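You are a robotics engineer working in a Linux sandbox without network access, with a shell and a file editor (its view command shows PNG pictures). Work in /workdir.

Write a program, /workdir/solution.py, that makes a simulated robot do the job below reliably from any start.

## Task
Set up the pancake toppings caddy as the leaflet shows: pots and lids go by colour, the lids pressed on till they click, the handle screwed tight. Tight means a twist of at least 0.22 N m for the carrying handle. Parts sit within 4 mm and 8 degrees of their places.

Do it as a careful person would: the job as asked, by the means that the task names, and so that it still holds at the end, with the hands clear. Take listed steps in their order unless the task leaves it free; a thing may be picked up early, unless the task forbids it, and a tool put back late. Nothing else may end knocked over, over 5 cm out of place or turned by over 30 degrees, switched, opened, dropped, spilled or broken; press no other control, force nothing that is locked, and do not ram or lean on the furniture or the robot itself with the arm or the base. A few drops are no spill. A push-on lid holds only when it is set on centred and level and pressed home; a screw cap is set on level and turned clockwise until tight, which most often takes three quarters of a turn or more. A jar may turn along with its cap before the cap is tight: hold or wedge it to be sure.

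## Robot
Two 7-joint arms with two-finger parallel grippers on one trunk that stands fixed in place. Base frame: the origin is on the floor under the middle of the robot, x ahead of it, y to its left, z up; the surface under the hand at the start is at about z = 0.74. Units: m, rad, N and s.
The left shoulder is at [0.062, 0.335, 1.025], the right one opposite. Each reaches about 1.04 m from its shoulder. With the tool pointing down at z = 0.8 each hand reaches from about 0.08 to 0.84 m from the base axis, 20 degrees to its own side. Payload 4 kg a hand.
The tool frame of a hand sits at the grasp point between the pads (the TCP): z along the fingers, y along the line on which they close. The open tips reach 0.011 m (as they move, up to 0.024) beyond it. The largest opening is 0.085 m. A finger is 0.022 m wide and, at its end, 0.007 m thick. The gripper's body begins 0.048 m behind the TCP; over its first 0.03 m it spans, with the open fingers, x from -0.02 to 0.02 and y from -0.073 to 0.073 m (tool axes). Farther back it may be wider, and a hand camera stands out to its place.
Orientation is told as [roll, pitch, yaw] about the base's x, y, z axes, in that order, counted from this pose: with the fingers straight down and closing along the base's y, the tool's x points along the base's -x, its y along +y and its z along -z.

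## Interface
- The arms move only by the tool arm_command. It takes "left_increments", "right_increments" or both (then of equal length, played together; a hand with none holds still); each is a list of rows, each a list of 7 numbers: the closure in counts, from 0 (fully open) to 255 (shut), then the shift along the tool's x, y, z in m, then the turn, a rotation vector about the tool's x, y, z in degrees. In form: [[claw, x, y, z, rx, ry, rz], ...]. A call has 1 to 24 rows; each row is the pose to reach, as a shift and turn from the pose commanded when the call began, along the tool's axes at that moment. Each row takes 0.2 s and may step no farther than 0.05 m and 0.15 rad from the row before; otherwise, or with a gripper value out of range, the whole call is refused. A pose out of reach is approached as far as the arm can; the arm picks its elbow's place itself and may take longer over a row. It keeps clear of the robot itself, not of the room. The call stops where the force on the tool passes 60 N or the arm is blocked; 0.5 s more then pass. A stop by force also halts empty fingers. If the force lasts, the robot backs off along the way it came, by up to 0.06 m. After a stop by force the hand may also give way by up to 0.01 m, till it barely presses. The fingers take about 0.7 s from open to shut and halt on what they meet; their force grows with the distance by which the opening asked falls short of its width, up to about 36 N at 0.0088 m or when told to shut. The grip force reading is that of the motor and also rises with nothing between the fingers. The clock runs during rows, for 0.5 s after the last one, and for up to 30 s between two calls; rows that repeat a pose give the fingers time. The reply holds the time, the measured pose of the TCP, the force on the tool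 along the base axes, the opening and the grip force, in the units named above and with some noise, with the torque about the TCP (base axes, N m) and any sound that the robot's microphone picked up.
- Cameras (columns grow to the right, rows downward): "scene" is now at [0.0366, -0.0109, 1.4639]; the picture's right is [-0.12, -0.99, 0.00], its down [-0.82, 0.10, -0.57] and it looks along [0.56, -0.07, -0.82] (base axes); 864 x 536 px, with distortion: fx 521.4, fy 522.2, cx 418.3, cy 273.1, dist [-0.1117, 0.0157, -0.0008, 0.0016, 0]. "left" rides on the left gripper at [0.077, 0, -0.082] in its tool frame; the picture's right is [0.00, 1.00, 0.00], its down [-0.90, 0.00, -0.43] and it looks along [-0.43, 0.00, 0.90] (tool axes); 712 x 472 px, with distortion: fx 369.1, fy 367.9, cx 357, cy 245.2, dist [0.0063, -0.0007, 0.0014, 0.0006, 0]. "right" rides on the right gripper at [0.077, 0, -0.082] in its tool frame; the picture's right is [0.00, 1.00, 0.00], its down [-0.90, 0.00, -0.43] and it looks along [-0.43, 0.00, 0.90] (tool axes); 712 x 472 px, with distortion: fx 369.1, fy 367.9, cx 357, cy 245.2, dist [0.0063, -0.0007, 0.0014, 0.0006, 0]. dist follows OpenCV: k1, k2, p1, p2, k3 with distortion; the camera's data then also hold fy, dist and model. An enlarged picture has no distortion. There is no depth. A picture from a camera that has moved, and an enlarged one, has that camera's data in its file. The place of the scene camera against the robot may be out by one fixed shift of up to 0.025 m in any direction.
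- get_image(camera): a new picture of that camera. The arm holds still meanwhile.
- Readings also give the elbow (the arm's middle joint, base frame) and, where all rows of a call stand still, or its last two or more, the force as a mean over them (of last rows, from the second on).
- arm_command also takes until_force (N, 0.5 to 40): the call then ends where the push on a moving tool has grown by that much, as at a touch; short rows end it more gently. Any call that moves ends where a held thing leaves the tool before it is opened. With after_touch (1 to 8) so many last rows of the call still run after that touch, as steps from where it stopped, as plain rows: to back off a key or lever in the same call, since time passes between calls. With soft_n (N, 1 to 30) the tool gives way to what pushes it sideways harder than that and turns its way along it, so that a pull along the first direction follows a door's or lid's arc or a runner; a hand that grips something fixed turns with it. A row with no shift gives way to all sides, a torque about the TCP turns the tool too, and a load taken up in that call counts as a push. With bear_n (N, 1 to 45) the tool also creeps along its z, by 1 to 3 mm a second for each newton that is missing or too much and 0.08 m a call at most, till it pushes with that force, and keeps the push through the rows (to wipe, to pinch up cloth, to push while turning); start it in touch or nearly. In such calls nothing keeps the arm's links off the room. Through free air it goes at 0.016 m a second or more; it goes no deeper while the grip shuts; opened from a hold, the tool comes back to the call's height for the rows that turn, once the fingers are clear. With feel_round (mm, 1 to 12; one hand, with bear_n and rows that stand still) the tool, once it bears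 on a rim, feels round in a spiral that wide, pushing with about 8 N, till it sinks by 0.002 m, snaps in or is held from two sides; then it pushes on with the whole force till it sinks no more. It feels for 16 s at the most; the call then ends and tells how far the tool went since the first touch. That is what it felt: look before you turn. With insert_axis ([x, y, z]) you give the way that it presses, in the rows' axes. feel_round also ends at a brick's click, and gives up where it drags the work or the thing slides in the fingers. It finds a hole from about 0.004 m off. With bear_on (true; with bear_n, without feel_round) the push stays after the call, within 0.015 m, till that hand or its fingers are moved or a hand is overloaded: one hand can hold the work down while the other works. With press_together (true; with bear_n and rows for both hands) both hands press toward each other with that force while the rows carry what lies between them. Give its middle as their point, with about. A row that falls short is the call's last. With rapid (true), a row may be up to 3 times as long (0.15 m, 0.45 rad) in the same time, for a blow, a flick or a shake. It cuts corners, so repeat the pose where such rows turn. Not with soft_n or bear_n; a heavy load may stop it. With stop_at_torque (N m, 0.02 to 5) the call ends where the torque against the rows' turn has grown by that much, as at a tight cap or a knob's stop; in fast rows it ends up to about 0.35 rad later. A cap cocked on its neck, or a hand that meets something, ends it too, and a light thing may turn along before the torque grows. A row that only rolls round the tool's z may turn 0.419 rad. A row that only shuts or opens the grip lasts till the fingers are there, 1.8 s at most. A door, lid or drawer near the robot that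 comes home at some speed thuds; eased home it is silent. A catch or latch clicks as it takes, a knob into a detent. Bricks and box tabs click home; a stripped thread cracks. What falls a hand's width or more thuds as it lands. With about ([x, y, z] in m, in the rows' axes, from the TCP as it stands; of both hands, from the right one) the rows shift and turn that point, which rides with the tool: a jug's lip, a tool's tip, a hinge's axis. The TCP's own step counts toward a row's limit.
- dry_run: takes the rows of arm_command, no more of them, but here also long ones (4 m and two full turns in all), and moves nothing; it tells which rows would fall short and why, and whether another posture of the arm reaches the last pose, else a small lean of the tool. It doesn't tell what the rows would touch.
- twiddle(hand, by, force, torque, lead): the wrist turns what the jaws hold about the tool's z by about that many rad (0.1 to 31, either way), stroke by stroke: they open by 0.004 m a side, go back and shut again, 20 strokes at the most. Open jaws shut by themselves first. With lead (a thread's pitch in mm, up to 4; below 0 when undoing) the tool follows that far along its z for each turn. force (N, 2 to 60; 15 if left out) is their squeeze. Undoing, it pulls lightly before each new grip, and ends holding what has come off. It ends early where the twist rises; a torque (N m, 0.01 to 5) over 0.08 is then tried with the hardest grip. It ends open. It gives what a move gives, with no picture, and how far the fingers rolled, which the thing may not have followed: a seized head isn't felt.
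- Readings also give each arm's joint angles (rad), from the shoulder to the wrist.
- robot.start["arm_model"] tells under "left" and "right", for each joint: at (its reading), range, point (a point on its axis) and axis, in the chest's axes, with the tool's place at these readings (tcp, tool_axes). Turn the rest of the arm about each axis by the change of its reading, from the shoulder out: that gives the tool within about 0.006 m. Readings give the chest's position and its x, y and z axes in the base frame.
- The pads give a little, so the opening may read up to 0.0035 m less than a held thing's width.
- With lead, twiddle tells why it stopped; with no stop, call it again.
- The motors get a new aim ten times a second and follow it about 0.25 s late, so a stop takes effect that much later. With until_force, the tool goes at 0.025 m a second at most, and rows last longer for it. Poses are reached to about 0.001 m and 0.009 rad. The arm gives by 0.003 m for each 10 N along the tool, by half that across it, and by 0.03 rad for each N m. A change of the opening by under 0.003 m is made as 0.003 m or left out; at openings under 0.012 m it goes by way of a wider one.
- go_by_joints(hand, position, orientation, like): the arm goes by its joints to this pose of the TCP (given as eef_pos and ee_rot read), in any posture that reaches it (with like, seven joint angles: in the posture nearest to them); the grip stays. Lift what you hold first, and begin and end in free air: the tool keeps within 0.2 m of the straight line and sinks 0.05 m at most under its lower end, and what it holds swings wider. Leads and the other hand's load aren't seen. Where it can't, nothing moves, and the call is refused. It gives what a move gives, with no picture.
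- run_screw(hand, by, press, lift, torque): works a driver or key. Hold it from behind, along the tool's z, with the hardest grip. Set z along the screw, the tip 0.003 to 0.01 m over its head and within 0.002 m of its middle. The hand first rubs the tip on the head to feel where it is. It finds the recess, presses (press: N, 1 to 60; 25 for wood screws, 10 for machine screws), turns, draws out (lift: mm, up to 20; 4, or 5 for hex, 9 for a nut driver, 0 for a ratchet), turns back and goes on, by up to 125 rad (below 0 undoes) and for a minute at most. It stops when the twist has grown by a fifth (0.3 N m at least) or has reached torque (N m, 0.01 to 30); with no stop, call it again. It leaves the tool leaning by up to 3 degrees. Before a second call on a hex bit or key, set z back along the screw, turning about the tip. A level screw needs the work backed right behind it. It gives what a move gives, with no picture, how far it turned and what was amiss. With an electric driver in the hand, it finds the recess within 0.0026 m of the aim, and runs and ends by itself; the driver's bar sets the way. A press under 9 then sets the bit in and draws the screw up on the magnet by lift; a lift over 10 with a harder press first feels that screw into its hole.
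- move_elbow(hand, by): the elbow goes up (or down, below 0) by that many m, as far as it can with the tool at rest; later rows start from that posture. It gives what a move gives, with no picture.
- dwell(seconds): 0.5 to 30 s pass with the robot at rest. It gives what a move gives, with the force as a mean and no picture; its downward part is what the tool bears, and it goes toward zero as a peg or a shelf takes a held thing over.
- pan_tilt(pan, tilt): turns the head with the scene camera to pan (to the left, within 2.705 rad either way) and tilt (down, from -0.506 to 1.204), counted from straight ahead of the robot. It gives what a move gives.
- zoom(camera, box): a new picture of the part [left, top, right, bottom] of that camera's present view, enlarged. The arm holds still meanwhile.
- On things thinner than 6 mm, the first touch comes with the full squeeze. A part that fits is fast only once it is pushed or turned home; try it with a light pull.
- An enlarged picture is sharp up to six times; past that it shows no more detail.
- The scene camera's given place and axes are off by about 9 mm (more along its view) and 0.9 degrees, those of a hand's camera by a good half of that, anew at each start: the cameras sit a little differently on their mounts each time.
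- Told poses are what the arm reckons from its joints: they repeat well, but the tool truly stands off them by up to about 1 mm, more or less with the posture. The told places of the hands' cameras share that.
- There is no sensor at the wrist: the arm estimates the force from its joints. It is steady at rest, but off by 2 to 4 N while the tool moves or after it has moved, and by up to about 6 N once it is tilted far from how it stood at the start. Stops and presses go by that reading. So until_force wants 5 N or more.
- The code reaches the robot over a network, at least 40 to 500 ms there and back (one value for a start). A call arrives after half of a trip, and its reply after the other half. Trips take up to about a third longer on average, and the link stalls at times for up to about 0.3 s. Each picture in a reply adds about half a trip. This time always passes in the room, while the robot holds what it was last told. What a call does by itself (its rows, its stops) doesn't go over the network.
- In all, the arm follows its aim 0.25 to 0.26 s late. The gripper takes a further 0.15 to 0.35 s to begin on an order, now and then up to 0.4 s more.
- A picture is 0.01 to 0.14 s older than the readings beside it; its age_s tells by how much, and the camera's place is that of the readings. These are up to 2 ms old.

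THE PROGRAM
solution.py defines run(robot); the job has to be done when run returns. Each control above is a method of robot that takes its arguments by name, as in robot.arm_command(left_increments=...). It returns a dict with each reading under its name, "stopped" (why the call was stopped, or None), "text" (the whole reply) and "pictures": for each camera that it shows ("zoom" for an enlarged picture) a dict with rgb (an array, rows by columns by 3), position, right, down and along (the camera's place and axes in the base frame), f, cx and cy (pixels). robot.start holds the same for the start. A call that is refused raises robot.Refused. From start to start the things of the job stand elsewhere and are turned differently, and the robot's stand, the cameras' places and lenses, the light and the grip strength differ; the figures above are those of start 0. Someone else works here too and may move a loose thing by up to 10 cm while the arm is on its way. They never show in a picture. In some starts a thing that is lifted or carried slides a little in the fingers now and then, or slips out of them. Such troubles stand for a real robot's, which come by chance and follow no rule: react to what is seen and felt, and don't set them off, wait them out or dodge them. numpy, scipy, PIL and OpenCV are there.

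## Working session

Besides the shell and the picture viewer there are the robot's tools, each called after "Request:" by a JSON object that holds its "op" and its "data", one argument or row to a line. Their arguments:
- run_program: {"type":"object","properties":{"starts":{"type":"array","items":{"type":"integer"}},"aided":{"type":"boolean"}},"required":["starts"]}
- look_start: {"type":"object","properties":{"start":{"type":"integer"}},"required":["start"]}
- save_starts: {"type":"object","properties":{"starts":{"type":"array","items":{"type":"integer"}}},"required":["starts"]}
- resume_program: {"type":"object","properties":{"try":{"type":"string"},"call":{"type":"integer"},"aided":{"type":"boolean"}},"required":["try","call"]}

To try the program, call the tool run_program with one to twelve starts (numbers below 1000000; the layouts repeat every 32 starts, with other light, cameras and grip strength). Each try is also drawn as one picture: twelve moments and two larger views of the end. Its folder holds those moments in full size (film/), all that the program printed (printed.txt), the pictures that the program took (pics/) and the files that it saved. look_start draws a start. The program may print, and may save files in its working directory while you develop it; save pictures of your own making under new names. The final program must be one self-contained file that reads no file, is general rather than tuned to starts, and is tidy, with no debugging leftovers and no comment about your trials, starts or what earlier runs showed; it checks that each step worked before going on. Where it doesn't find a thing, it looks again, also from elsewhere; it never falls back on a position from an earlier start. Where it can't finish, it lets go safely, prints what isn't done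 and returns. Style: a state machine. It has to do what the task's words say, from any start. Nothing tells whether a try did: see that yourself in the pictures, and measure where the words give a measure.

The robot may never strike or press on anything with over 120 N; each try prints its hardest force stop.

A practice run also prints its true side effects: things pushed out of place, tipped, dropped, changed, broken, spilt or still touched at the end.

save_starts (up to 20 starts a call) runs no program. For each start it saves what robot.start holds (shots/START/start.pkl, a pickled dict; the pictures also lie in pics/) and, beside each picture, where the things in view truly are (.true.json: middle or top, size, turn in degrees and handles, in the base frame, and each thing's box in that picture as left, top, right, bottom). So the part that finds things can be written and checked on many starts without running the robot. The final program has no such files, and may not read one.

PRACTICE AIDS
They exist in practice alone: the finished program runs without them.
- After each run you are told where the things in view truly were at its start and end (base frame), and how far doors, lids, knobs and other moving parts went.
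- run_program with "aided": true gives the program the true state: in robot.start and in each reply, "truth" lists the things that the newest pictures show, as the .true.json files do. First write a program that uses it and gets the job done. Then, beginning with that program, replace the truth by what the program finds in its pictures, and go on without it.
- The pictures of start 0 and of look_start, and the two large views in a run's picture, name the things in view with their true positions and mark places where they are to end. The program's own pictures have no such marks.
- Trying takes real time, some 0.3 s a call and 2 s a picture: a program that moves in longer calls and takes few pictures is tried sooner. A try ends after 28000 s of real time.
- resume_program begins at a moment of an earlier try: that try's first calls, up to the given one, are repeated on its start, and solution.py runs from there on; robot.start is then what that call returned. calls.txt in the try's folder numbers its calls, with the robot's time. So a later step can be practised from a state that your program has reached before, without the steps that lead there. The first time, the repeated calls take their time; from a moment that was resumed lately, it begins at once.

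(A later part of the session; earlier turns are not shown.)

```bash
cd /workdir && cat src/00_head* src/10_geometry* src/20_models*
```

```text
"""Sets up the pancake toppings caddy in the leaflet's order.

Two ice packs go into the cooler, the deck goes on top and the handle is screwed onto the post;
then come the pots and their lids, by colour, and last the four spoons. `Job` is the state machine.
"""

import contextlib
import copy
import enum
import functools
import itertools
from collections import Counter, namedtuple

import cv2
import numpy as np
from scipy.spatial import ConvexHull
from scipy.spatial.transform import Rotation

# --------------------------------------------------------------------------------------
# Geometry: a pose is a 4 x 4 matrix in metres; bodies are convex.
# --------------------------------------------------------------------------------------

TABLE = 0.74
FINGERS_DOWN = np.diag([-1.0, 1.0, -1.0])


def pose(position=(0, 0, 0), rotation=None):
    result = np.eye(4)
    result[:3, 3] = position
    if rotation is not None:
        result[:3, :3] = rotation
    return result


def shift(x=0.0, y=0.0, z=0.0):
    return pose((x, y, z))


def turn(axis, angle):
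    i, j = {"x": (1, 2), "y": (2, 0), "z": (0, 1)}[axis]
    result = np.eye(4)
    result[[i, j, j, i], [i, j, i, j]] = np.cos(angle), np.cos(angle), np.sin(angle), -np.sin(angle)
    return result


def level(position, yaw=0.0):
    return pose(position) @ turn("z", yaw)


def from_step(step):
    return pose(step[:3], Rotation.from_rotvec(step[3:]).as_matrix())


def to_step(transform):
    return np.r_[transform[:3, 3], Rotation.from_matrix(transform[:3, :3]).as_rotvec()]


def inverse(transform):
    back = transform[:3, :3].T
    return pose(-back @ transform[:3, 3], back)


def moved(transform, points):
    return np.asarray(points, float) @ transform[:3, :3].T + transform[:3, 3]


def place_of(transform):
    return transform[:3, 3]


def tilt_of(transform):
    return np.arccos(np.clip(transform[2, 2], -1, 1))


def bearing(vector):
    return np.arctan2(vector[1], vector[0])


def wrapped(angle):
    return (angle + np.pi) % (2 * np.pi) - np.pi


def length(vector):
    return float(np.linalg.norm(vector))


def apart(first, second):
    return length(place_of(first) - place_of(second))


def turns(degrees):
    """Turns about z, so many degrees apart."""
    return [turn("z", angle) for angle in np.radians(np.arange(0, 360, degrees))]


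def disc(radius, z, x=0.0, y=0.0):
    angles = np.linspace(0, 2 * np.pi, 48, endpoint=False)
    return np.c_[x + radius * np.cos(angles), y + radius * np.sin(angles), np.full(len(angles), z)]


def lathe(profile, x=0.0, y=0.0):
    """A body of revolution from (radius, height) pairs."""
    return np.vstack([disc(radius, z, x, y) for radius, z in profile])


def block(low, high):
    return np.array(list(itertools.product(*zip(low, high))), float)


def panel(half_x, half_y, z):
    return block((-half_x, -half_y, z), (half_x, half_y, z))[::2]


def rounded_block(half_x, half_y, height, radius):
    directions = np.array([(np.cos(a) * np.cos(b), np.sin(a) * np.cos(b), np.sin(b))
                           for a in np.radians(np.arange(7.5, 360, 15))
                           for b in np.radians(np.arange(-82.5, 90, 15))])
    core = np.array([half_x, half_y, height / 2]) - radius
    return np.sign(directions) * core + radius * directions + (0, 0, height / 2)


class Solid:
    """A convex body, for clearance and for lines of sight."""

    def __init__(self, points, planes=None):
        if planes is None:
            hull = ConvexHull(points)
            points, planes = points[hull.vertices], np.unique(hull.equations.round(4), axis=0)
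        self.points, self.planes = points, planes
        self.low, self.high = points.min(0), points.max(0)

    def at(self, where):
        return Solid(moved(where, self.points), self.planes @ inverse(where))

    def distance(self, points, horizon):
        """How near the points come, if that is less than the horizon."""
        reach = max(horizon, 0)
        near = points[np.all((points > self.low - reach) & (points < self.high + reach), axis=1)]
        return (near @ self.planes[:, :3].T + self.planes[:, 3]).max(1).min(initial=horizon)

    def entry(self, eye, rays, margin):
        """How far each unit ray from the eye goes till it enters the body, grown by the margin; inf if it misses."""
        beside = np.linalg.norm(np.cross(rays, (self.low + self.high) / 2 - eye), axis=1)
        near = beside < length(self.high - self.low) / 2 + margin
        slopes = rays[near] @ self.planes[:, :3].T + 1e-12
        crossings = (margin - self.planes @ np.r_[eye, 1]) / slopes
        enter, leave = np.where(slopes < 0, crossings, 0).max(1), np.where(slopes > 0, crossings, 9).min(1)
        depths = np.full(len(rays), np.inf)
        depths[near] = np.where(enter < leave, enter, np.inf)
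        return depths

    def hides(self, eye, points, margin=0.002):
        """Which points lie behind the body, grown by the margin, as seen from the eye."""
        spans = np.linalg.norm(points - eye, axis=1)
        return self.entry(eye, (points - eye) / spans[:, None], margin) < spans - 3 * margin

    def skin(self, spacing):
        """Points spread over the surface."""
        clouds = [self.points]
        for a, b, c in self.points[ConvexHull(self.points).simplices]:
            count = int(max(length(a - b), length(b - c), length(c - a)) / spacing * 1.5) + 1
            i, j = np.tril_indices(count + 1)
            clouds.append(a + np.outer(count - i, b - a) / count + np.outer(j, c - a) / count)
        cloud = np.vstack(clouds)
        return cloud[np.unique(np.round(cloud / spacing), axis=0, return_index=True)[1]]


def clearance(points, solids, horizon):
    """How near the points come to the solids or the table, up to the horizon."""
    low, high = points.min(0) - horizon, points.max(0) + horizon
    least = min(horizon, 3 * (points[:, 2].min() - TABLE))
    for solid in solids:
        if (solid.high > low).all() and (solid.low < high).all():
            least = solid.distance(points, least)
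    return least


# --------------------------------------------------------------------------------------
# Models. Each has its origin in the middle of its foot, with z up.
# --------------------------------------------------------------------------------------

# A convex body whose outline shows in `colour`; it `hides` the outlines that fall within it.
# In place of a colour: an "edge" or "opening" has any colour, a "line" shows only through the opening,
# and a "rim" only to the side from which its points run anticlockwise.
Outline = namedtuple("Outline", "points colour hides", defaults=(True,))
LINES = ("opening", "line")
ANY_EDGE = (*LINES, "edge", "rim")


class Model:
    """`alike` lists the turns that leave the thing as it is.

    Its solid `bodies`, the `patches` of colour by which it is searched for, and the outlines
    that tell how it lies when it has `tumbled`, default to its outlines.
    """

    def __init__(self, outlines, alike=(np.eye(4),), bodies=None, patches=None, tumbled=None):
        self.outlines, self.alike, self.tumbled = outlines, alike, tumbled or outlines
        self.patches = patches or [outline for outline in outlines if outline.colour not in ANY_EDGE]
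        self.colour = outlines[0].colour
        self.round = len(alike) > 2
        self.solids = [Solid(body) for body in bodies or [outline.points for outline in outlines]]
        self.points = np.vstack([solid.points for solid in self.solids])
        self.middle = (self.points.min(0) + self.points.max(0)) / 2
        self.radius = np.linalg.norm(self.points - self.middle, axis=1).max()

    def skin(self):
        return np.vstack([solid.skin(0.008) for solid in self.solids])

    def at(self, where):
        return [solid.at(where) for solid in self.solids]


CORNERS = {"red": (1, -1), "green": (-1, -1), "yellow": (1, 1), "blue": (-1, 1)}
HOLES = {colour: (0.050 * x, 0.039 * y) for colour, (x, y) in CORNERS.items()}
SOCKETS = {colour: (0.095 * x, 0.039 * y) for colour, (x, y) in CORNERS.items()}
BAYS = (0.05, -0.05)
RACK_HOLES = [shift(x, 0, 0.008) for x in (0.075, 0.025, -0.025, -0.075)]

COOLER = Model(
    [Outline(rounded_block(0.115, 0.086, 0.0515, 0.005), "marble", False),
     Outline(panel(0.1065, 0.078, 0.050), "opening", False),
     Outline(disc(0.011, 0.0505), "line", False), Outline(disc(0.003, 0.086), "line", False)]
    + [Outline(panel(0.0293 + ridge, 0.0672 + ridge, 0.0185) + (x, 0, 0), "line", False)
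       for x in BAYS for ridge in (0, 0.0021)], turns(180),
    [block((x, -0.086, 0), (x + 0.010, 0.086, 0.052)) for x in (-0.115, 0.105)]
    + [block((-0.115, y, 0), (0.115, y + 0.010, 0.052)) for y in (-0.086, 0.076)]
    + [block((-0.115, -0.086, 0), (0.115, 0.086, 0.010)),
       lathe([(0.011, 0), (0.011, 0.044)]), lathe([(0.004, 0.044), (0.004, 0.086)])])
ICE_PACK = Model([Outline(rounded_block(0.0267, 0.0646, 0.016, 0.003) + (0, 0, 0.001), "ice")], turns(180),
                 [block((-0.027, -0.065, 0), (0.027, 0.065, 0.017))])
DECK_PLATE = block((-0.115, -0.086, 0.005), (0.115, 0.086, 0.013))
DECK_STUBS = [lathe([(0.014, 0.013), (0.014, 0.029)])] + [
    lathe([(0.0105, 0.013), (0.0105, 0.025)], x, y) for x, y in SOCKETS.values()]
DECK = Model(
    [Outline(DECK_PLATE, "wood", False)]
    + [Outline(disc(0.0325, 0.013, x, y), colour, False) for colour, (x, y) in HOLES.items()]
    + [Outline(stub, None) for stub in DECK_STUBS],
    bodies=[DECK_PLATE, block((-0.104, -0.075, 0), (0.104, 0.075, 0.005))] + DECK_STUBS)
HANDLE = Model([Outline(lathe(profile), "black") for profile in (
    [(0.008, 0.041), (0.018, 0.047), (0.018, 0.061), (0.0172, 0.0632), (0.015, 0.064)],
    [(0.008, 0.024), (0.008, 0.041)],
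    [(0.011, 0), (0.011, 0.016), (0.008, 0.024)])], turns(15))
POT_BODY = lathe([(0.0225, 0), (0.026, 0.0035), (0.026, 0.052)])
POTS = {colour: Model([Outline(disc(0.0259, 0.0515), colour, False)], turns(15), [POT_BODY],
                      [Outline(POT_BODY, colour, False)] + [Outline(disc(0.022, 0.049), "cream")] * (colour == "blue"),
                      [Outline(POT_BODY, colour, False), Outline(disc(0.0233, 0.0515), "rim", False)])
        for colour in CORNERS}
LID_BODIES = [lathe([(0.0287, 0), (0.0287, 0.010)]), lathe([(0.0095, 0.010), (0.0090, 0.024)])]
LID_RIMS = [Outline(disc(0.0088, 0.024), "rim", False), Outline(disc(0.0265, 0)[::-1], "rim", False)]
LIDS = {colour: Model(bodies := [Outline(body, colour) for body in LID_BODIES], turns(15), tumbled=bodies + LID_RIMS)
        for colour in CORNERS}
SPOON_BOWL = lathe([(np.cos(u), np.sin(u)) for u in np.linspace(0, 1.4, 5)])[::2, [0, 2, 1]] * (0.012, 0.006, 0.0175)
SPOON = Model([Outline(lathe([(0.0054, 0), (0.0054, 0.080)]), "black"), Outline(SPOON_BOWL + (0, -0.0022, 0.105), "edge"),
               Outline(lathe([(0.0025, 0.080), (0.0025, 0.089)]), None)])
RACK_BODIES = [block((-0.095, -0.024, 0), (0.1005, 0.024, 0.030)), block((0.1005, -0.024, 0), (0.1545, 0.024, 0.008)),
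               lathe([(0.0035, 0.008), (0.0035, 0.020)], 0.128)]
RACK = Model([Outline(body, "wood") for body in RACK_BODIES[:2]] + [Outline(RACK_BODIES[0][1::2], "opening", False)],
             bodies=RACK_BODIES)


def on_leaflet(points):
    """From (rightward, upward) on the leaflet's leaning board to its model's frame."""
    across, upward = np.array(points, float).T[:2]
    return np.c_[upward * np.sin(0.52), -across, upward * np.cos(0.52)]


LEAFLET_BOARD = on_leaflet(block((-0.212, 0), (0.212, 0.305)))
LEAFLET = Model(
    [Outline(on_leaflet(block((0.054, 0.013), (0.146, 0.082))), "wood", False),
     Outline(on_leaflet([(0.032, 0.250), (0.088, 0.233), (0.070, 0.201), (0.010, 0.223)]), "wood", False),
     Outline(on_leaflet([(-0.068, 0.248), (-0.048, 0.243), (-0.067, 0.217), (-0.083, 0.222)]), "ice", False)]
    + [Outline(on_leaflet(disc(0.013, 0, 0.100 + 0.020 * x, 0.0475 + 0.0155 * y)), colour, False)
       for colour, (x, y) in CORNERS.items()],
    bodies=[np.vstack([LEAFLET_BOARD, LEAFLET_BOARD * (1.3, 1, 0)])])

# The wall, and the end of the table where other work stands.
SURROUNDINGS = [Solid(block((0.98, -1.0, TABLE), (1.2, 1.0, 1.6))), Solid(block((0.3, 0.62, TABLE), (1.0, 1.0, 0.95)))]

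FULL_OPENING = 0.085
FINGER_HALF_WIDTH = 0.011
HAND_CAMERA = np.array([0.077, 0.0, -0.082])
WRIST = np.array([0.0, 0.0, -0.309])
HAND_BODY = [Solid(body) for body in (
    block((-0.016, -0.022, -0.095), (0.016, 0.022, -0.047)),
    lathe([(0.038, -0.092), (0.040, -0.160), (0.047, -0.200), (0.047, -0.360)]),
    block((-0.056, -0.022, -0.123), (-0.030, 0.022, -0.078)),
    block((0.060, -0.016, -0.120), (0.098, 0.016, -0.079)),
    block((0.035, -0.047, -0.182), (0.079, 0.047, -0.124)))]

Hand = namedtuple("Hand", "fingers solids skin")


def finger_reach(opening):
    """How far the finger tips stand beyond the tool point; they swing on a link."""
    return np.sqrt(0.0575 ** 2 - (opening / 2 - 0.0055) ** 2) - 0.033


@functools.cache
def hand_model(opening_mm):
    """The gripper and the wrist in the tool frame: the fingers' model, all solids, and points over their surface."""
    half, tip = opening_mm / 2000, finger_reach(opening_mm / 1000)
    linkage = [(0.0135, half, tip - 0.038), (0.0135, half + 0.014, tip - 0.036), (0.0135, half + 0.032, tip - 0.044),
               (0.0135, 0.064 + 0.2 * half, -0.062 - 0.65 * half), (0.0195, 0.006, -0.085),
               (0.0195, half + 0.002, tip - 0.058)]
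    pad = block((-FINGER_HALF_WIDTH, half, tip - 0.038), (FINGER_HALF_WIDTH, half + 0.0075, tip))
    pad_outline = block((-FINGER_HALF_WIDTH, half + 0.0002, tip - 0.038), (0.0085, half + 0.0085, tip - 0.0005))
    backing = [block((-0.009, half + 0.0075, tip - 0.038), (0.009, half + 0.0135, tip - 0.006)),
               np.array([(side * x, y, z) for x, y, z in linkage for side in (-1, 1)])]
    mirrors = ((1, 1, 1), (1, -1, 1))
    fingers = Model([Outline(body * mirror, "black" if body is pad_outline else None)
                     for mirror in mirrors for body in [pad_outline] + backing],
                    bodies=[body * mirror for mirror in mirrors for body in [pad] + backing])
    skin = [solid.skin(0.006) for solid in fingers.solids] + [solid.skin(0.012) for solid in HAND_BODY]
    return Hand(fingers, fingers.solids + HAND_BODY, np.vstack(skin))
```

```bash
cd /workdir && cat src/30_vision*
```

```text
# --------------------------------------------------------------------------------------
# Vision: outlines of the models are matched to colour edges in the pictures.
# --------------------------------------------------------------------------------------

# Colours as multiples of the table's colour, and the least saturation at which they count.
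COLOURS = {
    "red": ((0.95, 0.27, 0.23), 0.35), "green": ((0.32, 0.66, 0.29), 0.30),
    "yellow": ((1.20, 0.93, 0.16), 0.66), "blue": ((0.25, 0.48, 0.97), 0.35),
    "ice": ((0.44, 0.97, 1.27), 0.35), "wood": ((1.05, 0.77, 0.48), 0.28),
}
HUE_TOLERANCE = {"red": 0.40, "green": 0.40, "yellow": 0.25, "blue": 0.25, "ice": 0.22, "wood": 0.22}

# Where a colour is probed, as distances outward from its outline, and with what weight.
PROBES = {"marble": {-0.045: 0.4, -0.025: 0.3, -0.005: 0.3, 0.010: -0.5, 0.020: -0.5}}

MOUNT_FREEDOM = np.array([0.01, 0.01, 0.01, 0.015, 0.015, 0.015])
WORK_AREA = np.array([(0.26, -0.66), (0.98, 0.62)])

Trace = namedtuple("Trace", "points normals pixels found merits")


def ramp(value, low, high):
    return np.clip((value - low) / (high - low), 0, 1)


def tint(rgb, colour):
    """Each pixel's saturation toward the colour, and how well its hue agrees (0 to 1)."""
    wanted = np.float32(COLOURS[colour][0]) - np.mean(COLOURS[colour][0], dtype=np.float32)
    brightness = rgb.mean(-1)
    chroma = rgb - brightness[..., None]
    along = chroma @ wanted / length(wanted)
    hue_error = np.arccos(np.clip(along / (np.linalg.norm(chroma, axis=-1) + 1e-6), -1, 1))
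    return along / (brightness + 0.02), ramp(hue_error / HUE_TOLERANCE[colour], 1.3, 0.7)


def blueness(rgb):
    return (rgb[..., 2] - rgb[..., 0]) / (rgb[..., 2] + rgb[..., 0] + 0.05)


def likeness(rgb, colour):
    """How much each pixel looks like the colour, from 0 to 1."""
    if colour == "black":
        return ramp(rgb.max(-1), 0.50, 0.34)
    if colour == "cream":
        return ramp(rgb.min(-1) / cv2.blur(rgb.mean(-1), (61, 61)), 1.1, 1.3)
    if colour == "marble":
        grey = np.ptp(cv2.blur(rgb, (3, 3)), axis=-1) < 0.14 * rgb.mean(-1)
        blue = cv2.GaussianBlur(blueness(rgb) * grey, (0, 0), 1.5)
        return np.where(grey, ramp(cv2.dilate(blue, np.ones((5, 5))), -0.01, 0.05), 0.3)
    saturation, hue = tint(rgb, colour)
    return hue * ramp(saturation / COLOURS[colour][1], 0.8, 1.2)


def told_frame(picture):
    axes = np.c_[picture["right"], picture["down"], picture["along"]]
    return pose(picture["position"], Rotation.from_matrix(axes).as_matrix())


class Camera:
    """What is learnt about one camera: how it sits on its carrier, and its colour cast."""

    def __init__(self, first_picture, carrier):
        self.mount = self.told_mount = inverse(carrier) @ told_frame(first_picture)
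        pixels = first_picture["rgb"].reshape(-1, 3).astype(np.float32)
        self.white = np.median(pixels[pixels.sum(1) > np.median(pixels.sum(1))], axis=0)


class View:
    """One picture, with the pose of the camera's carrier and the solids that stand in the way of the view."""

    def __init__(self, picture, camera, carrier, screens):
        self.camera, self.carrier, self.screens = camera, carrier, screens
        self.focal = np.array([picture["f"], picture.get("fy", picture["f"])])
        self.centre = np.array([picture["cx"], picture["cy"]])
        self.distortion = np.array(picture.get("dist", np.zeros(5)), float)
        self.rgb = picture["rgb"].astype(np.float32) / camera.white
        self.size = np.array(self.rgb.shape[1::-1])

    @property
    def frame(self):
        return self.carrier @ self.camera.mount

    def behind(self, solids):
        """The same picture with more solids in the way."""
        view = copy.copy(self)
        view.screens = self.screens + solids
        return view

    def of_carrier(self):
        """The same picture in the carrier's own frame."""
        view = copy.copy(self)
        view.carrier, view.screens = np.eye(4), []
        return view

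    def scale(self, where):
        """Pixels to the metre at a pose."""
        return self.focal[0] / max(apart(self.frame, where), 0.03)

    def project(self, points):
        local = moved(inverse(self.frame), points)
        depth = np.maximum(local[..., 2], 0.005)
        x, y = local[..., 0] / depth, local[..., 1] / depth
        k1, k2, p1, p2, k3 = self.distortion
        r2 = np.minimum(x * x + y * y, 2.0)
        radial = 1 + r2 * (k1 + r2 * (k2 + r2 * k3))
        near = x * x + y * y < 2.0
        return np.stack([x * radial + near * (2 * p1 * x * y + p2 * (r2 + 2 * x * x)),
                         y * radial + near * (p1 * (r2 + 2 * y * y) + 2 * p2 * x * y)],
                        -1) * self.focal + self.centre

    def rays(self, pixels):
        matrix = np.array([[self.focal[0], 0, self.centre[0]], [0, self.focal[1], self.centre[1]], [0, 0, 1]])
        flat = cv2.undistortPoints(np.array(pixels, float).reshape(-1, 1, 2), matrix, self.distortion)[:, 0]
        rays = np.c_[flat, np.ones(len(flat))] @ self.frame[:3, :3].T
        return rays / np.linalg.norm(rays, axis=1, keepdims=True)

    def on_plane(self, pixels, z):
        """Where the rays through the pixels meet the level plane at height z."""
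        eye, rays = place_of(self.frame), self.rays(pixels)
        return eye + rays * ((z - eye[2]) / np.minimum(rays[:, 2:], -1e-3))

    def sample(self, pixels):
        pixels = np.clip(pixels, -9, 2000).astype(np.float32)
        return cv2.remap(self.rgb, pixels[..., 0], pixels[..., 1], cv2.INTER_LINEAR)

    def shows(self, pixels, margin=2):
        return np.all((pixels > margin) & (pixels < self.size - 1 - margin), axis=-1)

    def sees(self, points, screens):
        eye = place_of(self.frame)
        return ~np.any([np.zeros(len(points), bool)] + [screen.hides(eye, points) for screen in screens], axis=0)

    def faces(self, ring):
        """Whether the ring's points run anticlockwise as seen from here, and not nearly edge on."""
        normal, to_eye = np.cross(ring[1] - ring[0], ring[2] - ring[0]), place_of(self.frame) - ring[0]
        return normal @ to_eye > 0.3 * length(normal) * length(to_eye)

    def hull(self, points):
        """The convex outline of a body: its corners in the picture and their indices."""
        pixels = self.project(points)
        order = cv2.convexHull(pixels.astype(np.float32), returnPoints=False)[:, 0]
        return pixels[order], order


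def outward_normals(corners):
    sides = np.roll(corners, -1, 0) - corners
    lengths = np.linalg.norm(sides, axis=1) + 1e-9
    return np.c_[sides[:, 1], -sides[:, 0]] / lengths[:, None], lengths


def covered(corners, pixels, margin):
    normals, _ = outward_normals(corners)
    return (pixels @ normals.T - np.sum(corners * normals, 1)).max(1) < margin


def visible_edges(view, outlines, where, screens):
    """Evenly spaced points on each outline: (colour, model points, pixels, outward normals)."""
    hulls = [view.hull(moved(where, outline.points)) for outline in outlines]
    edges = []
    for index, (outline, (corners, order)) in enumerate(zip(outlines, hulls)):
        if outline.colour is None or len(order) < 3:
            continue
        if outline.colour == "rim" and not view.faces(moved(where, outline.points)):
            continue
        normals, lengths = outward_normals(corners)
        ends = np.cumsum(lengths)
        along = (np.arange(count := int(np.clip(ends[-1] / 4, 24, 200))) + 0.5) * ends[-1] / count
        side = np.searchsorted(ends, along)
        share = (1 - (ends[side] - along) / lengths[side])[:, None]
        points = outline.points[order[side]] * (1 - share) + outline.points[np.roll(order, -1)[side]] * share
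        pixels = view.project(moved(where, points))
        keep = view.shows(pixels, 4)
        for other, (other_corners, _) in enumerate(hulls):
            if other != index and outlines[other].hides and outline.colour not in (*LINES, "rim"):
                keep &= ~covered(other_corners, pixels, 1.0)
            if outline.colour == "line" and outlines[other].colour == "opening":
                keep &= covered(other_corners, pixels, -2.0)
        if keep.any():
            edges.append((outline.colour, points[keep], pixels[keep], normals[side][keep]))
    if not edges:
        return []
    in_sight = view.sees(moved(where, np.vstack([edge[1] for edge in edges])), screens)
    shares = np.split(in_sight, np.cumsum([len(edge[1]) for edge in edges]))
    return [(colour, *(column[keep] for column in columns))
            for (colour, *columns), keep in zip(edges, shares) if keep.any()]


def edge_merit(rgb, colour):
    """Along profiles sampled every half pixel: edge strength, and how much it looks like the body's edge."""
    inside, outside = np.s_[:, 2:-10], np.s_[:, 10:-2]
    change = rgb[:, 2:] - rgb[:, :-2]
    if colour == "marble":
        summed = np.cumsum(blueness(rgb), axis=1)
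        merit = ramp((2 * summed[:, 6:-6] - summed[:, :-12] - summed[:, 12:]) / 6, 0, 0.02)
    elif colour in ANY_EDGE:
        merit = ramp(np.linalg.norm(change, axis=-1)[:, 5:-5], 0.01, 0.08)
    elif colour == "black":
        brightness = rgb.mean(-1)
        merit = ramp(brightness[inside], 0.60, 0.40) * ramp(brightness[outside] / (brightness[inside] + 0.02), 1.2, 2.0)
    else:
        change -= change.mean(-1, keepdims=True)
        saturation, hue = tint(rgb, colour)
        merit = hue[inside] * ramp((saturation[inside] - saturation[outside]) / COLOURS[colour][1], 0.1, 0.6)
    return np.linalg.norm(change, axis=-1), merit


def trace(view, outlines, where, reach):
    """Searches across the model's outlines, `reach` metres each way, for the real edges."""
    span = int(np.clip(reach * view.scale(where), 2, 40)) + 3
    offsets = np.arange(-2 * span, 2 * span + 1) / 2
    parts = [(np.zeros((0, 3)), np.zeros((0, 2)), np.zeros((0, 2)), np.zeros(0, bool), np.zeros((0, 4 * span - 11)))]
    for colour, points, pixels, normals in visible_edges(view, outlines, where, view.screens):
        across = pixels[:, None] + offsets[:, None] * normals[:, None]
        tangents = normals[:, None, ::-1] * (1, -1)
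        sideways = range(-7, 8) if colour in ("marble", *LINES) else range(-1, 2)
        strength, merit = edge_merit(np.mean([view.sample(across + k * tangents) for k in sideways], axis=0), colour)
        before, here, after = strength[:, 4:-6], strength[:, 5:-5], strength[:, 6:-4]
        merit = merit * ((here >= before) & (here > after)) * here / (here + 0.04) * view.shows(across[:, 6:-6], 4)
        best = np.arange(len(points)), np.argmax(merit * (1 - 0.5 * (offsets[6:-6] / span) ** 2), axis=1)
        bend = np.minimum(before[best] - 2 * here[best] + after[best], -1e-6)
        offset = offsets[6:-6][best[1]] + 0.25 * (before[best] - after[best]) / bend
        parts.append((points, normals, pixels + offset[:, None] * normals, merit[best] > 0.12, merit))
    return Trace(*(np.concatenate(column) for column in zip(*parts)))


def misses(view, edges, where):
    """By how many pixels the traced edges lie outside the model's outline."""
    return np.sum((edges.pixels - view.project(moved(where, edges.points))) * edges.normals, 1)


class Fit:
    """A model's pose under adjustment; `freedom` is how far it may be out along and about the pivot's axes."""

    def __init__(self, model, where, freedom, pivot=None, tumbled=False):
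        self.frame = self.guess = level(moved(where, model.middle), bearing(where[:, 1])) if pivot is None else pivot
        self.offset = inverse(self.frame) @ where
        self.outlines = [outline._replace(points=moved(self.offset, outline.points))
                         for outline in (model.tumbled if tumbled else model.outlines)]
        self.freedom = np.maximum(freedom, 1e-6)
        self.traces = []

    @property
    def where(self):
        return self.frame @ self.offset

    @property
    def in_sight(self):
        return sum(len(edges.found) for _, edges in self.traces)

    def hits(self):
        """For each view, the outline's normals and which of its points lie on real edges."""
        return [(edges.normals, edges.found & (abs(misses(view, edges, self.frame)) < max(1.2, 0.0009 * view.scale(self.frame))))
                for view, edges in self.traces]

    @property
    def matched(self):
        return sum(hit.sum() for _, hit in self.hits())

    @property
    def support(self):
        """The share of the outline that lies on real edges; less if the edges that run one way are missing."""
        overall, ways = self.matched / max(self.in_sight, 12), disc(1, 0)[:24:2, :2]
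        weakest = 0
        for normals, hit in self.hits():
            weights = (normals @ ways.T) ** 8
            weakest += len(hit) * ((hit @ weights + 4 * overall) / (weights.sum(0) + 4)).min()
        return min(overall, 2 * weakest / max(self.in_sight, 12))

    @property
    def merit(self):
        """For choosing between fits: the points that lie closely on edges, less half of all in sight."""
        return sum(np.sum(edges.found / (1 + (misses(view, edges, self.frame) / 1.5) ** 2) - 0.5)
                   for view, edges in self.traces)

    def vote(self, views, reach):
        """Tries all shifts and turns on the table within reach, and takes the one that meets the most edges."""
        steps = np.linspace(-reach, reach, 25)
        swing = min(reach / np.linalg.norm(self.outlines[0].points, axis=1).max(), self.freedom[5], 0.3)
        trials = np.array(list(itertools.product(steps, steps, np.linspace(-swing, swing, 1 + 10 * (swing > 0.01)))))
        votes = -0.01 * np.linalg.norm(trials, axis=1)
        for view in views:
            edges = trace(view, self.outlines, self.frame, 1.5 * reach)
            if edges.found.any():
                rates = [(misses(view, edges, self.frame) - misses(view, edges, self.frame @ nudge)) * 2000
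                         for nudge in (shift(x=0.001), shift(y=0.001), turn("z", 0.001))]
                blur = max(1.5, (steps[1] - steps[0]) * view.scale(self.frame))
                merits = cv2.GaussianBlur(np.pad(edges.merits, ((0, 0), (8, 8))), (31, 1), blur)
                columns = np.clip(trials @ rates + merits.shape[1] / 2, 0, merits.shape[1] - 1).astype(int)
                votes += merits[np.arange(len(merits)), columns].sum(1)
        x, y, yaw = trials[votes.argmax()]
        self.frame = self.frame @ level((x, y, 0), yaw)
        return self

    def retrace(self, views, reach):
        self.traces = [(view, trace(view, self.outlines, self.frame, reach)) for view in views]

    def refine(self, views, reach):
        """Moves the model onto the edges, searching less far in each round."""
        for reach in narrowing(reach):
            self.retrace(views, reach)
            adjust([self], reach)
        return self


def narrowing(reach):
    return np.geomspace(reach, 0.001, 1 + int(np.log2(reach / 0.0007)))


def adjust(fits, reach, camera=None):
    """Robust least squares over the fits' traced edges, for their poses and optionally a camera's mount."""
    spread = np.concatenate([fit.freedom for fit in fits] + [MOUNT_FREEDOM])
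    widths = np.geomspace(reach, 0.0004, 8) if camera else reach * np.array([1.0, 0.5, 0.3, 0.3])
    for width in widths:
        strayed = [to_step(inverse(fit.guess) @ fit.frame) for fit in fits]
        strayed.append(to_step(inverse(camera.told_mount) @ camera.mount) if camera else np.zeros(6))
        matrix, pull = np.diag(spread ** -2.0), -np.concatenate(strayed) / spread ** 2
        for i, fit in enumerate(fits):
            for view, edges in fit.traces:
                to_camera = inverse(view.frame) @ fit.frame
                local = moved(to_camera, edges.points)
                slope = edges.normals * view.focal / local[:, 2:]
                slope = np.c_[slope, -np.sum(slope * local[:, :2], 1) / local[:, 2]]
                own = slope @ to_camera[:3, :3]
                jacobian = np.zeros((len(local), len(spread)))
                jacobian[:, 6 * i:6 * i + 6] = np.c_[own, np.cross(edges.points, own)]
                if view.camera is camera:
                    jacobian[:, -6:] = -np.c_[slope, np.cross(local, slope)]
                error = misses(view, edges, fit.frame)
                weight = 0.3 * edges.found / (1 + (error / max(width * view.scale(fit.frame), 0.8)) ** 2) ** 2
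                matrix += jacobian.T @ (jacobian * weight[:, None])
                pull += jacobian.T @ (error * weight)
        steps = np.linalg.solve(matrix, pull).reshape(-1, 6)
        for fit, step in zip(fits, steps):
            fit.frame = fit.frame @ from_step(step)
        if camera:
            camera.mount = camera.mount @ from_step(steps[-1])


class Search:
    """Slides outlines over the table near a point, scoring in one view for their colour inside and none outside."""

    CELL, LAYER, RIM = 0.003, 0.006, 80

    def __init__(self, view, around, radius):
        half = int(radius / self.CELL) + self.RIM
        self.view = view
        self.grid = np.moveaxis(np.mgrid[-half:half + 1, -half:half + 1], 0, -1) * self.CELL + around[:2]
        self.places = self.grid[self.RIM:-self.RIM, self.RIM:-self.RIM]
        self.open = np.ones(view.rgb.shape[:2], np.float32)
        for screen in view.screens:
            cv2.fillConvexPoly(self.open, view.hull(screen.points)[0].astype(np.int32), 0)
        self.colour_map = functools.cache(lambda colour: likeness(view.rgb, colour).astype(np.float32) * self.open)
        self.layer = functools.cache(self.layer)

    def layer(self, colour, index):
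        """The colour as it shows on a level plane."""
        plane = np.dstack([self.grid, np.full(self.grid.shape[:2], index * self.LAYER)])
        pixels = self.view.project(plane).astype(np.float32)
        return cv2.blur(cv2.remap(self.colour_map(colour), pixels[..., 0], pixels[..., 1], cv2.INTER_LINEAR), (3, 3))

    def scores(self, outlines, stance, lifts=1):
        """The stance's score at each of the places, on the table and lifted layer by layer."""
        view, size = self.view, len(self.places)
        middle = view.on_plane([view.size / 2], TABLE)[0] * (1, 1, 0)
        where = pose(middle) @ stance
        edges = visible_edges(view, outlines, where, [])
        scores = np.zeros((lifts, size, size), np.float32)
        for colour, points, pixels, normals in edges:
            some = slice(None, None, len(points) // 24 + 1)
            layers = np.round(moved(where, points[some])[:, 2] / self.LAYER).astype(int)
            for offset, sign in PROBES.get(colour, {-0.003: 1, 0.007: -1}).items():
                probes = view.on_plane(pixels[some] + normals[some] * offset * view.scale(where), layers[:, None] * self.LAYER)
                cells = np.clip(np.round((probes - middle)[:, :2] / self.CELL).astype(int) + self.RIM, 0, 2 * self.RIM)
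                for lift, score in enumerate(scores):
                    total = sum(self.layer(colour, layer + lift)[i:i + size, j:j + size] for (i, j), layer in zip(cells, layers))
                    score += total * (sign / len(layers) / len(edges))
        return scores * np.all((self.places > WORK_AREA[0]) & (self.places < WORK_AREA[1]), axis=-1)

    def best_places(self, outlines, stances, count):
        """The best (score, pose) pairs on the table, each at another place."""
        scores = np.array([self.scores(outlines, stance)[0] for stance in stances])
        best, results = scores.max(0), []
        for _ in range(count):
            i, j = np.unravel_index(best.argmax(), best.shape)
            results.append((best[i, j], shift(*self.places[i, j]) @ stances[scores[:, i, j].argmax()]))
            cv2.circle(best, (int(j), int(i)), 9, -1.0, -1)
        return results


def sharp_edges(view):
    """A mask of the picture's thin edges, and the direction of each pixel's gradient (0 to pi)."""
    smooth = cv2.GaussianBlur(np.log(view.rgb + 0.12), (0, 0), 1.2)
    slopes = np.stack([cv2.Sobel(smooth, -1, 1, 0), cv2.Sobel(smooth, -1, 0, 1)])
    strongest = np.sum(slopes ** 2, axis=0).argmax(-1)[None, ..., None]
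    across, down = np.take_along_axis(slopes, strongest, -1)[..., 0]
    mask = cv2.Canny((across * 1000).astype(np.int16), (down * 1000).astype(np.int16), 90, 180, L2gradient=True)
    return mask > 0, np.arctan2(down, across) % np.pi


class Portrait:
    """The edges that a held part shows to the hand's camera, as points on the part in the tool's frame."""

    SECTORS = 12

    def __init__(self, view, solids):
        mask, directions = sharp_edges(view)
        eye, rays = place_of(view.frame), view.rays(np.argwhere(mask)[:, ::-1])
        depths = np.min([solid.entry(eye, rays, 0.0008) for solid in solids], axis=0)
        keep = depths + 0.004 < np.min([screen.entry(eye, rays, 0.0015) for screen in view.screens], axis=0)
        keep = np.flatnonzero(keep)[::keep.sum() // 500 + 1]
        self.points = eye + rays[keep] * depths[keep, None]
        self.sectors = (directions[mask][keep] / np.pi * self.SECTORS).astype(int) % self.SECTORS

    def follow(self, view, spins):
        """Looks for the same edges in a new view; returns how they have moved between the pads, or None."""
        mask, directions = sharp_edges(view)
        distances = np.stack([
            cv2.distanceTransform(np.uint8(~mask | (np.cos(2 * directions - (2 * k + 1) * np.pi / self.SECTORS) < 0.75)),
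                                  cv2.DIST_L2, 5) for k in range(self.SECTORS)])

        def scores(motion, trials, blur):
            points = moved(motion, self.points)
            pixels = view.project(points)
            rates = [(view.project(moved(from_step(nudge), points)) - pixels) * 1e4 for nudge in np.eye(6) * 1e-4]
            shifted = np.float32(pixels + 0.5) + np.tensordot(np.float32(trials), np.float32(rates), 1)
            x, y = np.moveaxis(np.clip(shifted, 0, view.size - 1).astype(np.int16), -1, 0)
            return (np.exp(-0.5 * (distances / blur) ** 2)[self.sectors, y, x].mean(1)
                    - 4 * abs(trials[:, :3] + place_of(motion)).sum(1))

        def grid(step, counts):
            swing = step / np.sqrt(np.mean(np.sum(self.points ** 2, 1)))
            counts = np.minimum(counts, [9, 9, 9, 9, 0.3 / swing, 0.2 / swing * spins]).astype(int)
            return np.array(list(itertools.product(*[range(-n, n + 1) for n in counts]))) * np.repeat([step, swing], 3)

        def polished(motion):
            for step in (0.0006, 0.0003):
                trials = grid(step, [3, 0, 3, 0, 3, 3])
                merits = scores(motion, trials, 1.0)
                motion = from_step(trials[merits.argmax()]) @ motion
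            return merits.max(), motion

        coarse = grid(0.0015, [6, 0, 7, 0, 7, 6]) + (0, 0, 0.004, 0, 0, 0)
        starts = coarse[np.argsort(-scores(np.eye(4), coarse, 2.5))[:6]]
        score, motion = max((polished(from_step(start)) for start in starts), key=lambda item: item[0])
        if score < 1.3 * scores(np.eye(4), np.zeros((1, 6)), 1.0)[0]:
            return None
        self.points = moved(motion, self.points)
        return motion
```

```bash
cd /workdir && cat src/40_arm* 
```

```text
# --------------------------------------------------------------------------------------
# The arms.
# --------------------------------------------------------------------------------------

UPPER_ARM, FOREARM = 0.421, 0.314
STRETCH_RANGE = (0.28, 0.718)
BEND_RANGE = (0.3, 1.95)
ROLL_LIMIT = 1.3
TWIST_LIMIT = 2.8
ROWS_PER_CALL = 24
TOUCH_FORCE = 7


# The distance from shoulder to wrist, and the wrist's three joint angles.
Posture = namedtuple("Posture", "stretch roll bend twist")


class Trouble(Exception):
    """A step did not work out; the message says how."""


def tool_pose(position, yaw, pitch=0.0):
    """Fingers down, then leaned; at yaw 0 the camera is on the robot's side and pitch < 0 points away."""
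    return level(position, yaw) @ turn("y", pitch) @ pose(rotation=FINGERS_DOWN)


def aimed(point, yaw, pitch, distance):
    """The tool pose from which the hand's camera sees the point just over the finger tips."""
    tool = tool_pose(point, yaw, pitch)
    return tool @ pose(-HAND_CAMERA - distance * np.array([-0.35, 0, 0.937]))


def lean_of(tool):
    return np.pi - tilt_of(tool)


def yaw_and_lean(tool):
    """Splits a tool's orientation into a turn about the vertical and a lean (rotation vector) after it."""
    rotation = Rotation.from_matrix(tool[:3, :3] @ FINGERS_DOWN)
    _, _, z, w = rotation.as_quat()
    yaw = 2 * np.arctan2(z, w)
    return yaw, (Rotation.from_euler("z", -yaw) * rotation).as_rotvec()


def between(start, end, step, angle_step):
    """The poses of a straight move in even steps, without its start."""
    change = to_step(inverse(start) @ end)
    count = int(max(length(change[:3]) / step, length(change[3:]) / angle_step) + 0.999) or 1
    return [start @ from_step(change * i / count) for i in range(1, count + 1)]


class Link:
    """Passes calls to the robot, and keeps the newest readings and the sounds."""

    def __init__(self, robot):
        self.robot = robot
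        self.readings = dict(robot.start)
        self.heard = ""

    def call(self, control, **arguments):
        try:
            reply = getattr(self.robot, control)(**arguments)
        except self.robot.Refused as refusal:
            raise Trouble(f"{control} was refused: {refusal}") from refusal
        self.readings.update(reply)
        self.heard += reply["text"].partition("heard:")[2]
        return reply


class Arm:
    def __init__(self, link, name):
        self.link, self.name = link, name
        self.side = 1 if name == "left" else -1
        self.camera = Camera(link.robot.start["pictures"][name], self.tool)
        self.shoulder = np.add(link.readings["chest position"], link.robot.start["arm_model"][name]["point"][1])
        self.home = tool_pose((0.37, 0.58 * self.side, 1.08), np.pi / 2 * self.side)
        self.opening = FULL_OPENING
        self.view = None

    def reading(self, what):
        return np.array(self.link.readings[f"{self.name}_{what}"])

    @property
    def tool(self):
        turned = Rotation.from_euler("xyz", self.reading("ee_rot")).as_matrix()
        return pose(self.reading("eef_pos"), turned @ FINGERS_DOWN)

    @property
    def gap(self):
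        return float(self.reading("finger_gap"))

    @property
    def hand(self):
        return hand_model(round(self.gap * 1000))

    def solids(self):
        """The hand and the arm's two long links, as they stand."""
        joints = [self.shoulder, self.reading("elbow"), moved(self.tool, WRIST)]
        ball = rounded_block(0.06, 0.06, 0.12, 0.06)[::5] - (0, 0, 0.06)
        return ([solid.at(self.tool) for solid in self.hand.solids]
                + [Solid(np.vstack([ball + near, ball + far])) for near, far in zip(joints, joints[1:])])

    def grips(self, width):
        """Whether the fingers are shut on something of about that width."""
        return abs(self.gap - width) < 0.0045 and self.reading("grip_force") > 8

    def posture(self, tool):
        """The posture in which the arm reaches the pose with its elbow up."""
        reach = moved(tool, WRIST) - self.shoulder
        stretch = length(reach)
        cosine = (FOREARM ** 2 + stretch ** 2 - UPPER_ARM ** 2) / (2 * FOREARM * stretch)
        slope = np.arcsin(reach[2] / stretch) - np.arccos(np.clip(cosine, -1, 1))
        along, aside, up = (turn("y", slope) @ turn("z", -bearing(reach)) @ tool)[:3, :3]
        return Posture(stretch, np.arctan2(aside[2], -up[2]), np.arccos(np.clip(along[2], -1, 1)),
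                       self.side * np.arctan2(-along[1], along[0]))

    def strain(self, tool):
        """How awkward the pose is; infinite if it is out of reach."""
        stretch, roll, bend, twist = self.posture(tool)
        if not (STRETCH_RANGE[0] < stretch < STRETCH_RANGE[1] and BEND_RANGE[0] < bend < BEND_RANGE[1]
                and abs(roll) < ROLL_LIMIT and abs(twist) < TWIST_LIMIT and lean_of(tool) < 1.1):
            return np.inf
        return (3 * lean_of(tool) + max(-tool[2, 0], 0) + 0.05 * abs(twist) + ramp(abs(twist), 2.2, TWIST_LIMIT)
                + 0.7 * ramp(stretch, 0.68, STRETCH_RANGE[1]) + 0.7 * ramp(stretch, 0.38, STRETCH_RANGE[0]))

    def can_follow(self, way):
        """Whether the joints stay within their ranges through the poses."""
        _, rolls, bends, twists = np.transpose([self.posture(tool) for tool in way])
        twists = np.unwrap(np.r_[self.reading("joint angles")[6], twists])
        return (abs(twists[-1]) < np.pi and bends.max() < BEND_RANGE[1] + 0.05 and abs(rolls).max() < ROLL_LIMIT + 0.25
                and max(tool[2, 3] for tool in way) < 1.2)

    def in_reach(self, tool):
        """The pose, shifted level toward or away from the shoulder as far as the arm's length demands."""
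        reach = moved(tool, WRIST) - self.shoulder
        stretch = np.clip(length(reach), STRETCH_RANGE[0] - 0.01, STRETCH_RANGE[1] + 0.006)
        flat = np.sqrt(max(stretch ** 2 - reach[2] ** 2, 0))
        return shift(*reach[:2] * (flat / length(reach[:2]) - 1)) @ tool

    def command(self, poses, **options):
        """One call, with a row for each pose; returns why it was stopped, or None."""
        claw = float(np.clip(round(255 * (1 - self.opening / FULL_OPENING)), 0, 255))
        back = inverse(self.tool)
        steps = [to_step(back @ target) for target in poses]
        rows = [[claw, *step[:3].tolist(), *np.degrees(step[3:]).tolist()] for step in steps]
        return self.link.call("arm_command", **{f"{self.name}_increments": rows}, **options)["stopped"]

    def follow(self, path, step=0.045, angle_step=0.14, **options):
        """Goes through the poses; returns why it was stopped, or None."""
        path = list(path)
        while path:
            poses, last = [], self.tool
            while path and len(poses) < ROWS_PER_CALL:
                steps = between(last, path[0], step, angle_step)
                if len(poses) + len(steps) <= ROWS_PER_CALL:
                    last = path.pop(0)
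                poses += steps[:ROWS_PER_CALL - len(poses)]
            stopped = self.command(poses, **options)
            if stopped:
                return stopped
            miss = to_step(inverse(self.tool) @ poses[-1])
            if length(miss[:3]) > 0.015 or length(miss[3:]) > 0.1:
                return "the arm fell short"
        return None

    def move(self, path, **options):
        stopped = self.follow(path, **options)
        if stopped:
            raise Trouble(f"{self.name} arm: {stopped}")

    def feel(self, *path):
        """Goes slowly through the poses; returns whether a touch stopped it."""
        stopped = self.follow(path, step=0.005, until_force=TOUCH_FORCE)
        if stopped and "as much as was asked" not in stopped:
            raise Trouble(f"{self.name} arm: {stopped}")
        return bool(stopped)

    def lean(self, depth, until=lambda: True):
        """Presses down by aiming lower, `depth` at a time, then eases off; returns how far the tool really sank."""
        first, aimed_lower = self.tool[2, 3], 0.0
        while aimed_lower == 0 or not until() and aimed_lower < 0.06:
            if self.command([shift(z=-depth) @ self.tool] * 2):
                return first - self.tool[2, 3]
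            aimed_lower += depth
        sunk = first - self.tool[2, 3]
        self.command([shift(z=(aimed_lower - sunk) * share) @ self.tool for share in (0.5, 1)])
        return sunk

    def settle(self, target, tolerance=0.0005):
        """Trims the pose by the readings."""
        for _ in range(4):
            error = to_step(inverse(self.tool) @ target)
            if length(error[:3]) < tolerance and length(error[3:]) < 10 * tolerance:
                return
            self.move([target], step=0.01, angle_step=0.05)

    def set_opening(self, opening):
        self.opening = opening
        self.command([self.tool] * 2)

    def rise(self, height, draw=0.0):
        """Goes straight up, after drawing back along the fingers by `draw`."""
        drawn = self.tool @ shift(z=-draw)
        self.move([self.in_reach(shift(z=height * share) @ drawn) for share in (0 if draw else 0.1, 0.3, 0.6, 1)], step=0.03)

    def is_contorted(self):
        """Whether the joints have left the elbow-up posture that the plans count on."""
        _, shoulder, swivel, _, roll, bend, _ = self.reading("joint angles")
        return shoulder < 0 or abs(swivel) > 0.6 or bend < 0 or abs(roll) > 2

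    def unfold(self):
        """Goes home by the joints, so that the arm works elbow up whatever posture it was in."""
        self.link.call("go_by_joints", hand=self.name, position=place_of(self.home).tolist(),
                       orientation=[0, 0, self.side * np.pi / 2], like=[-0.65, 0.25, 0, 1.55, 0, 1.35, 2.2])

    def look(self):
        picture = self.link.call("get_image", camera=self.name)["pictures"][self.name]
        self.view = View(picture, self.camera, self.tool, self.hand.fingers.at(self.tool))
        return self.view

    def look_at_hand(self):
        """A new picture in the tool's frame."""
        return self.look().of_carrier().behind(self.hand.fingers.solids)
```

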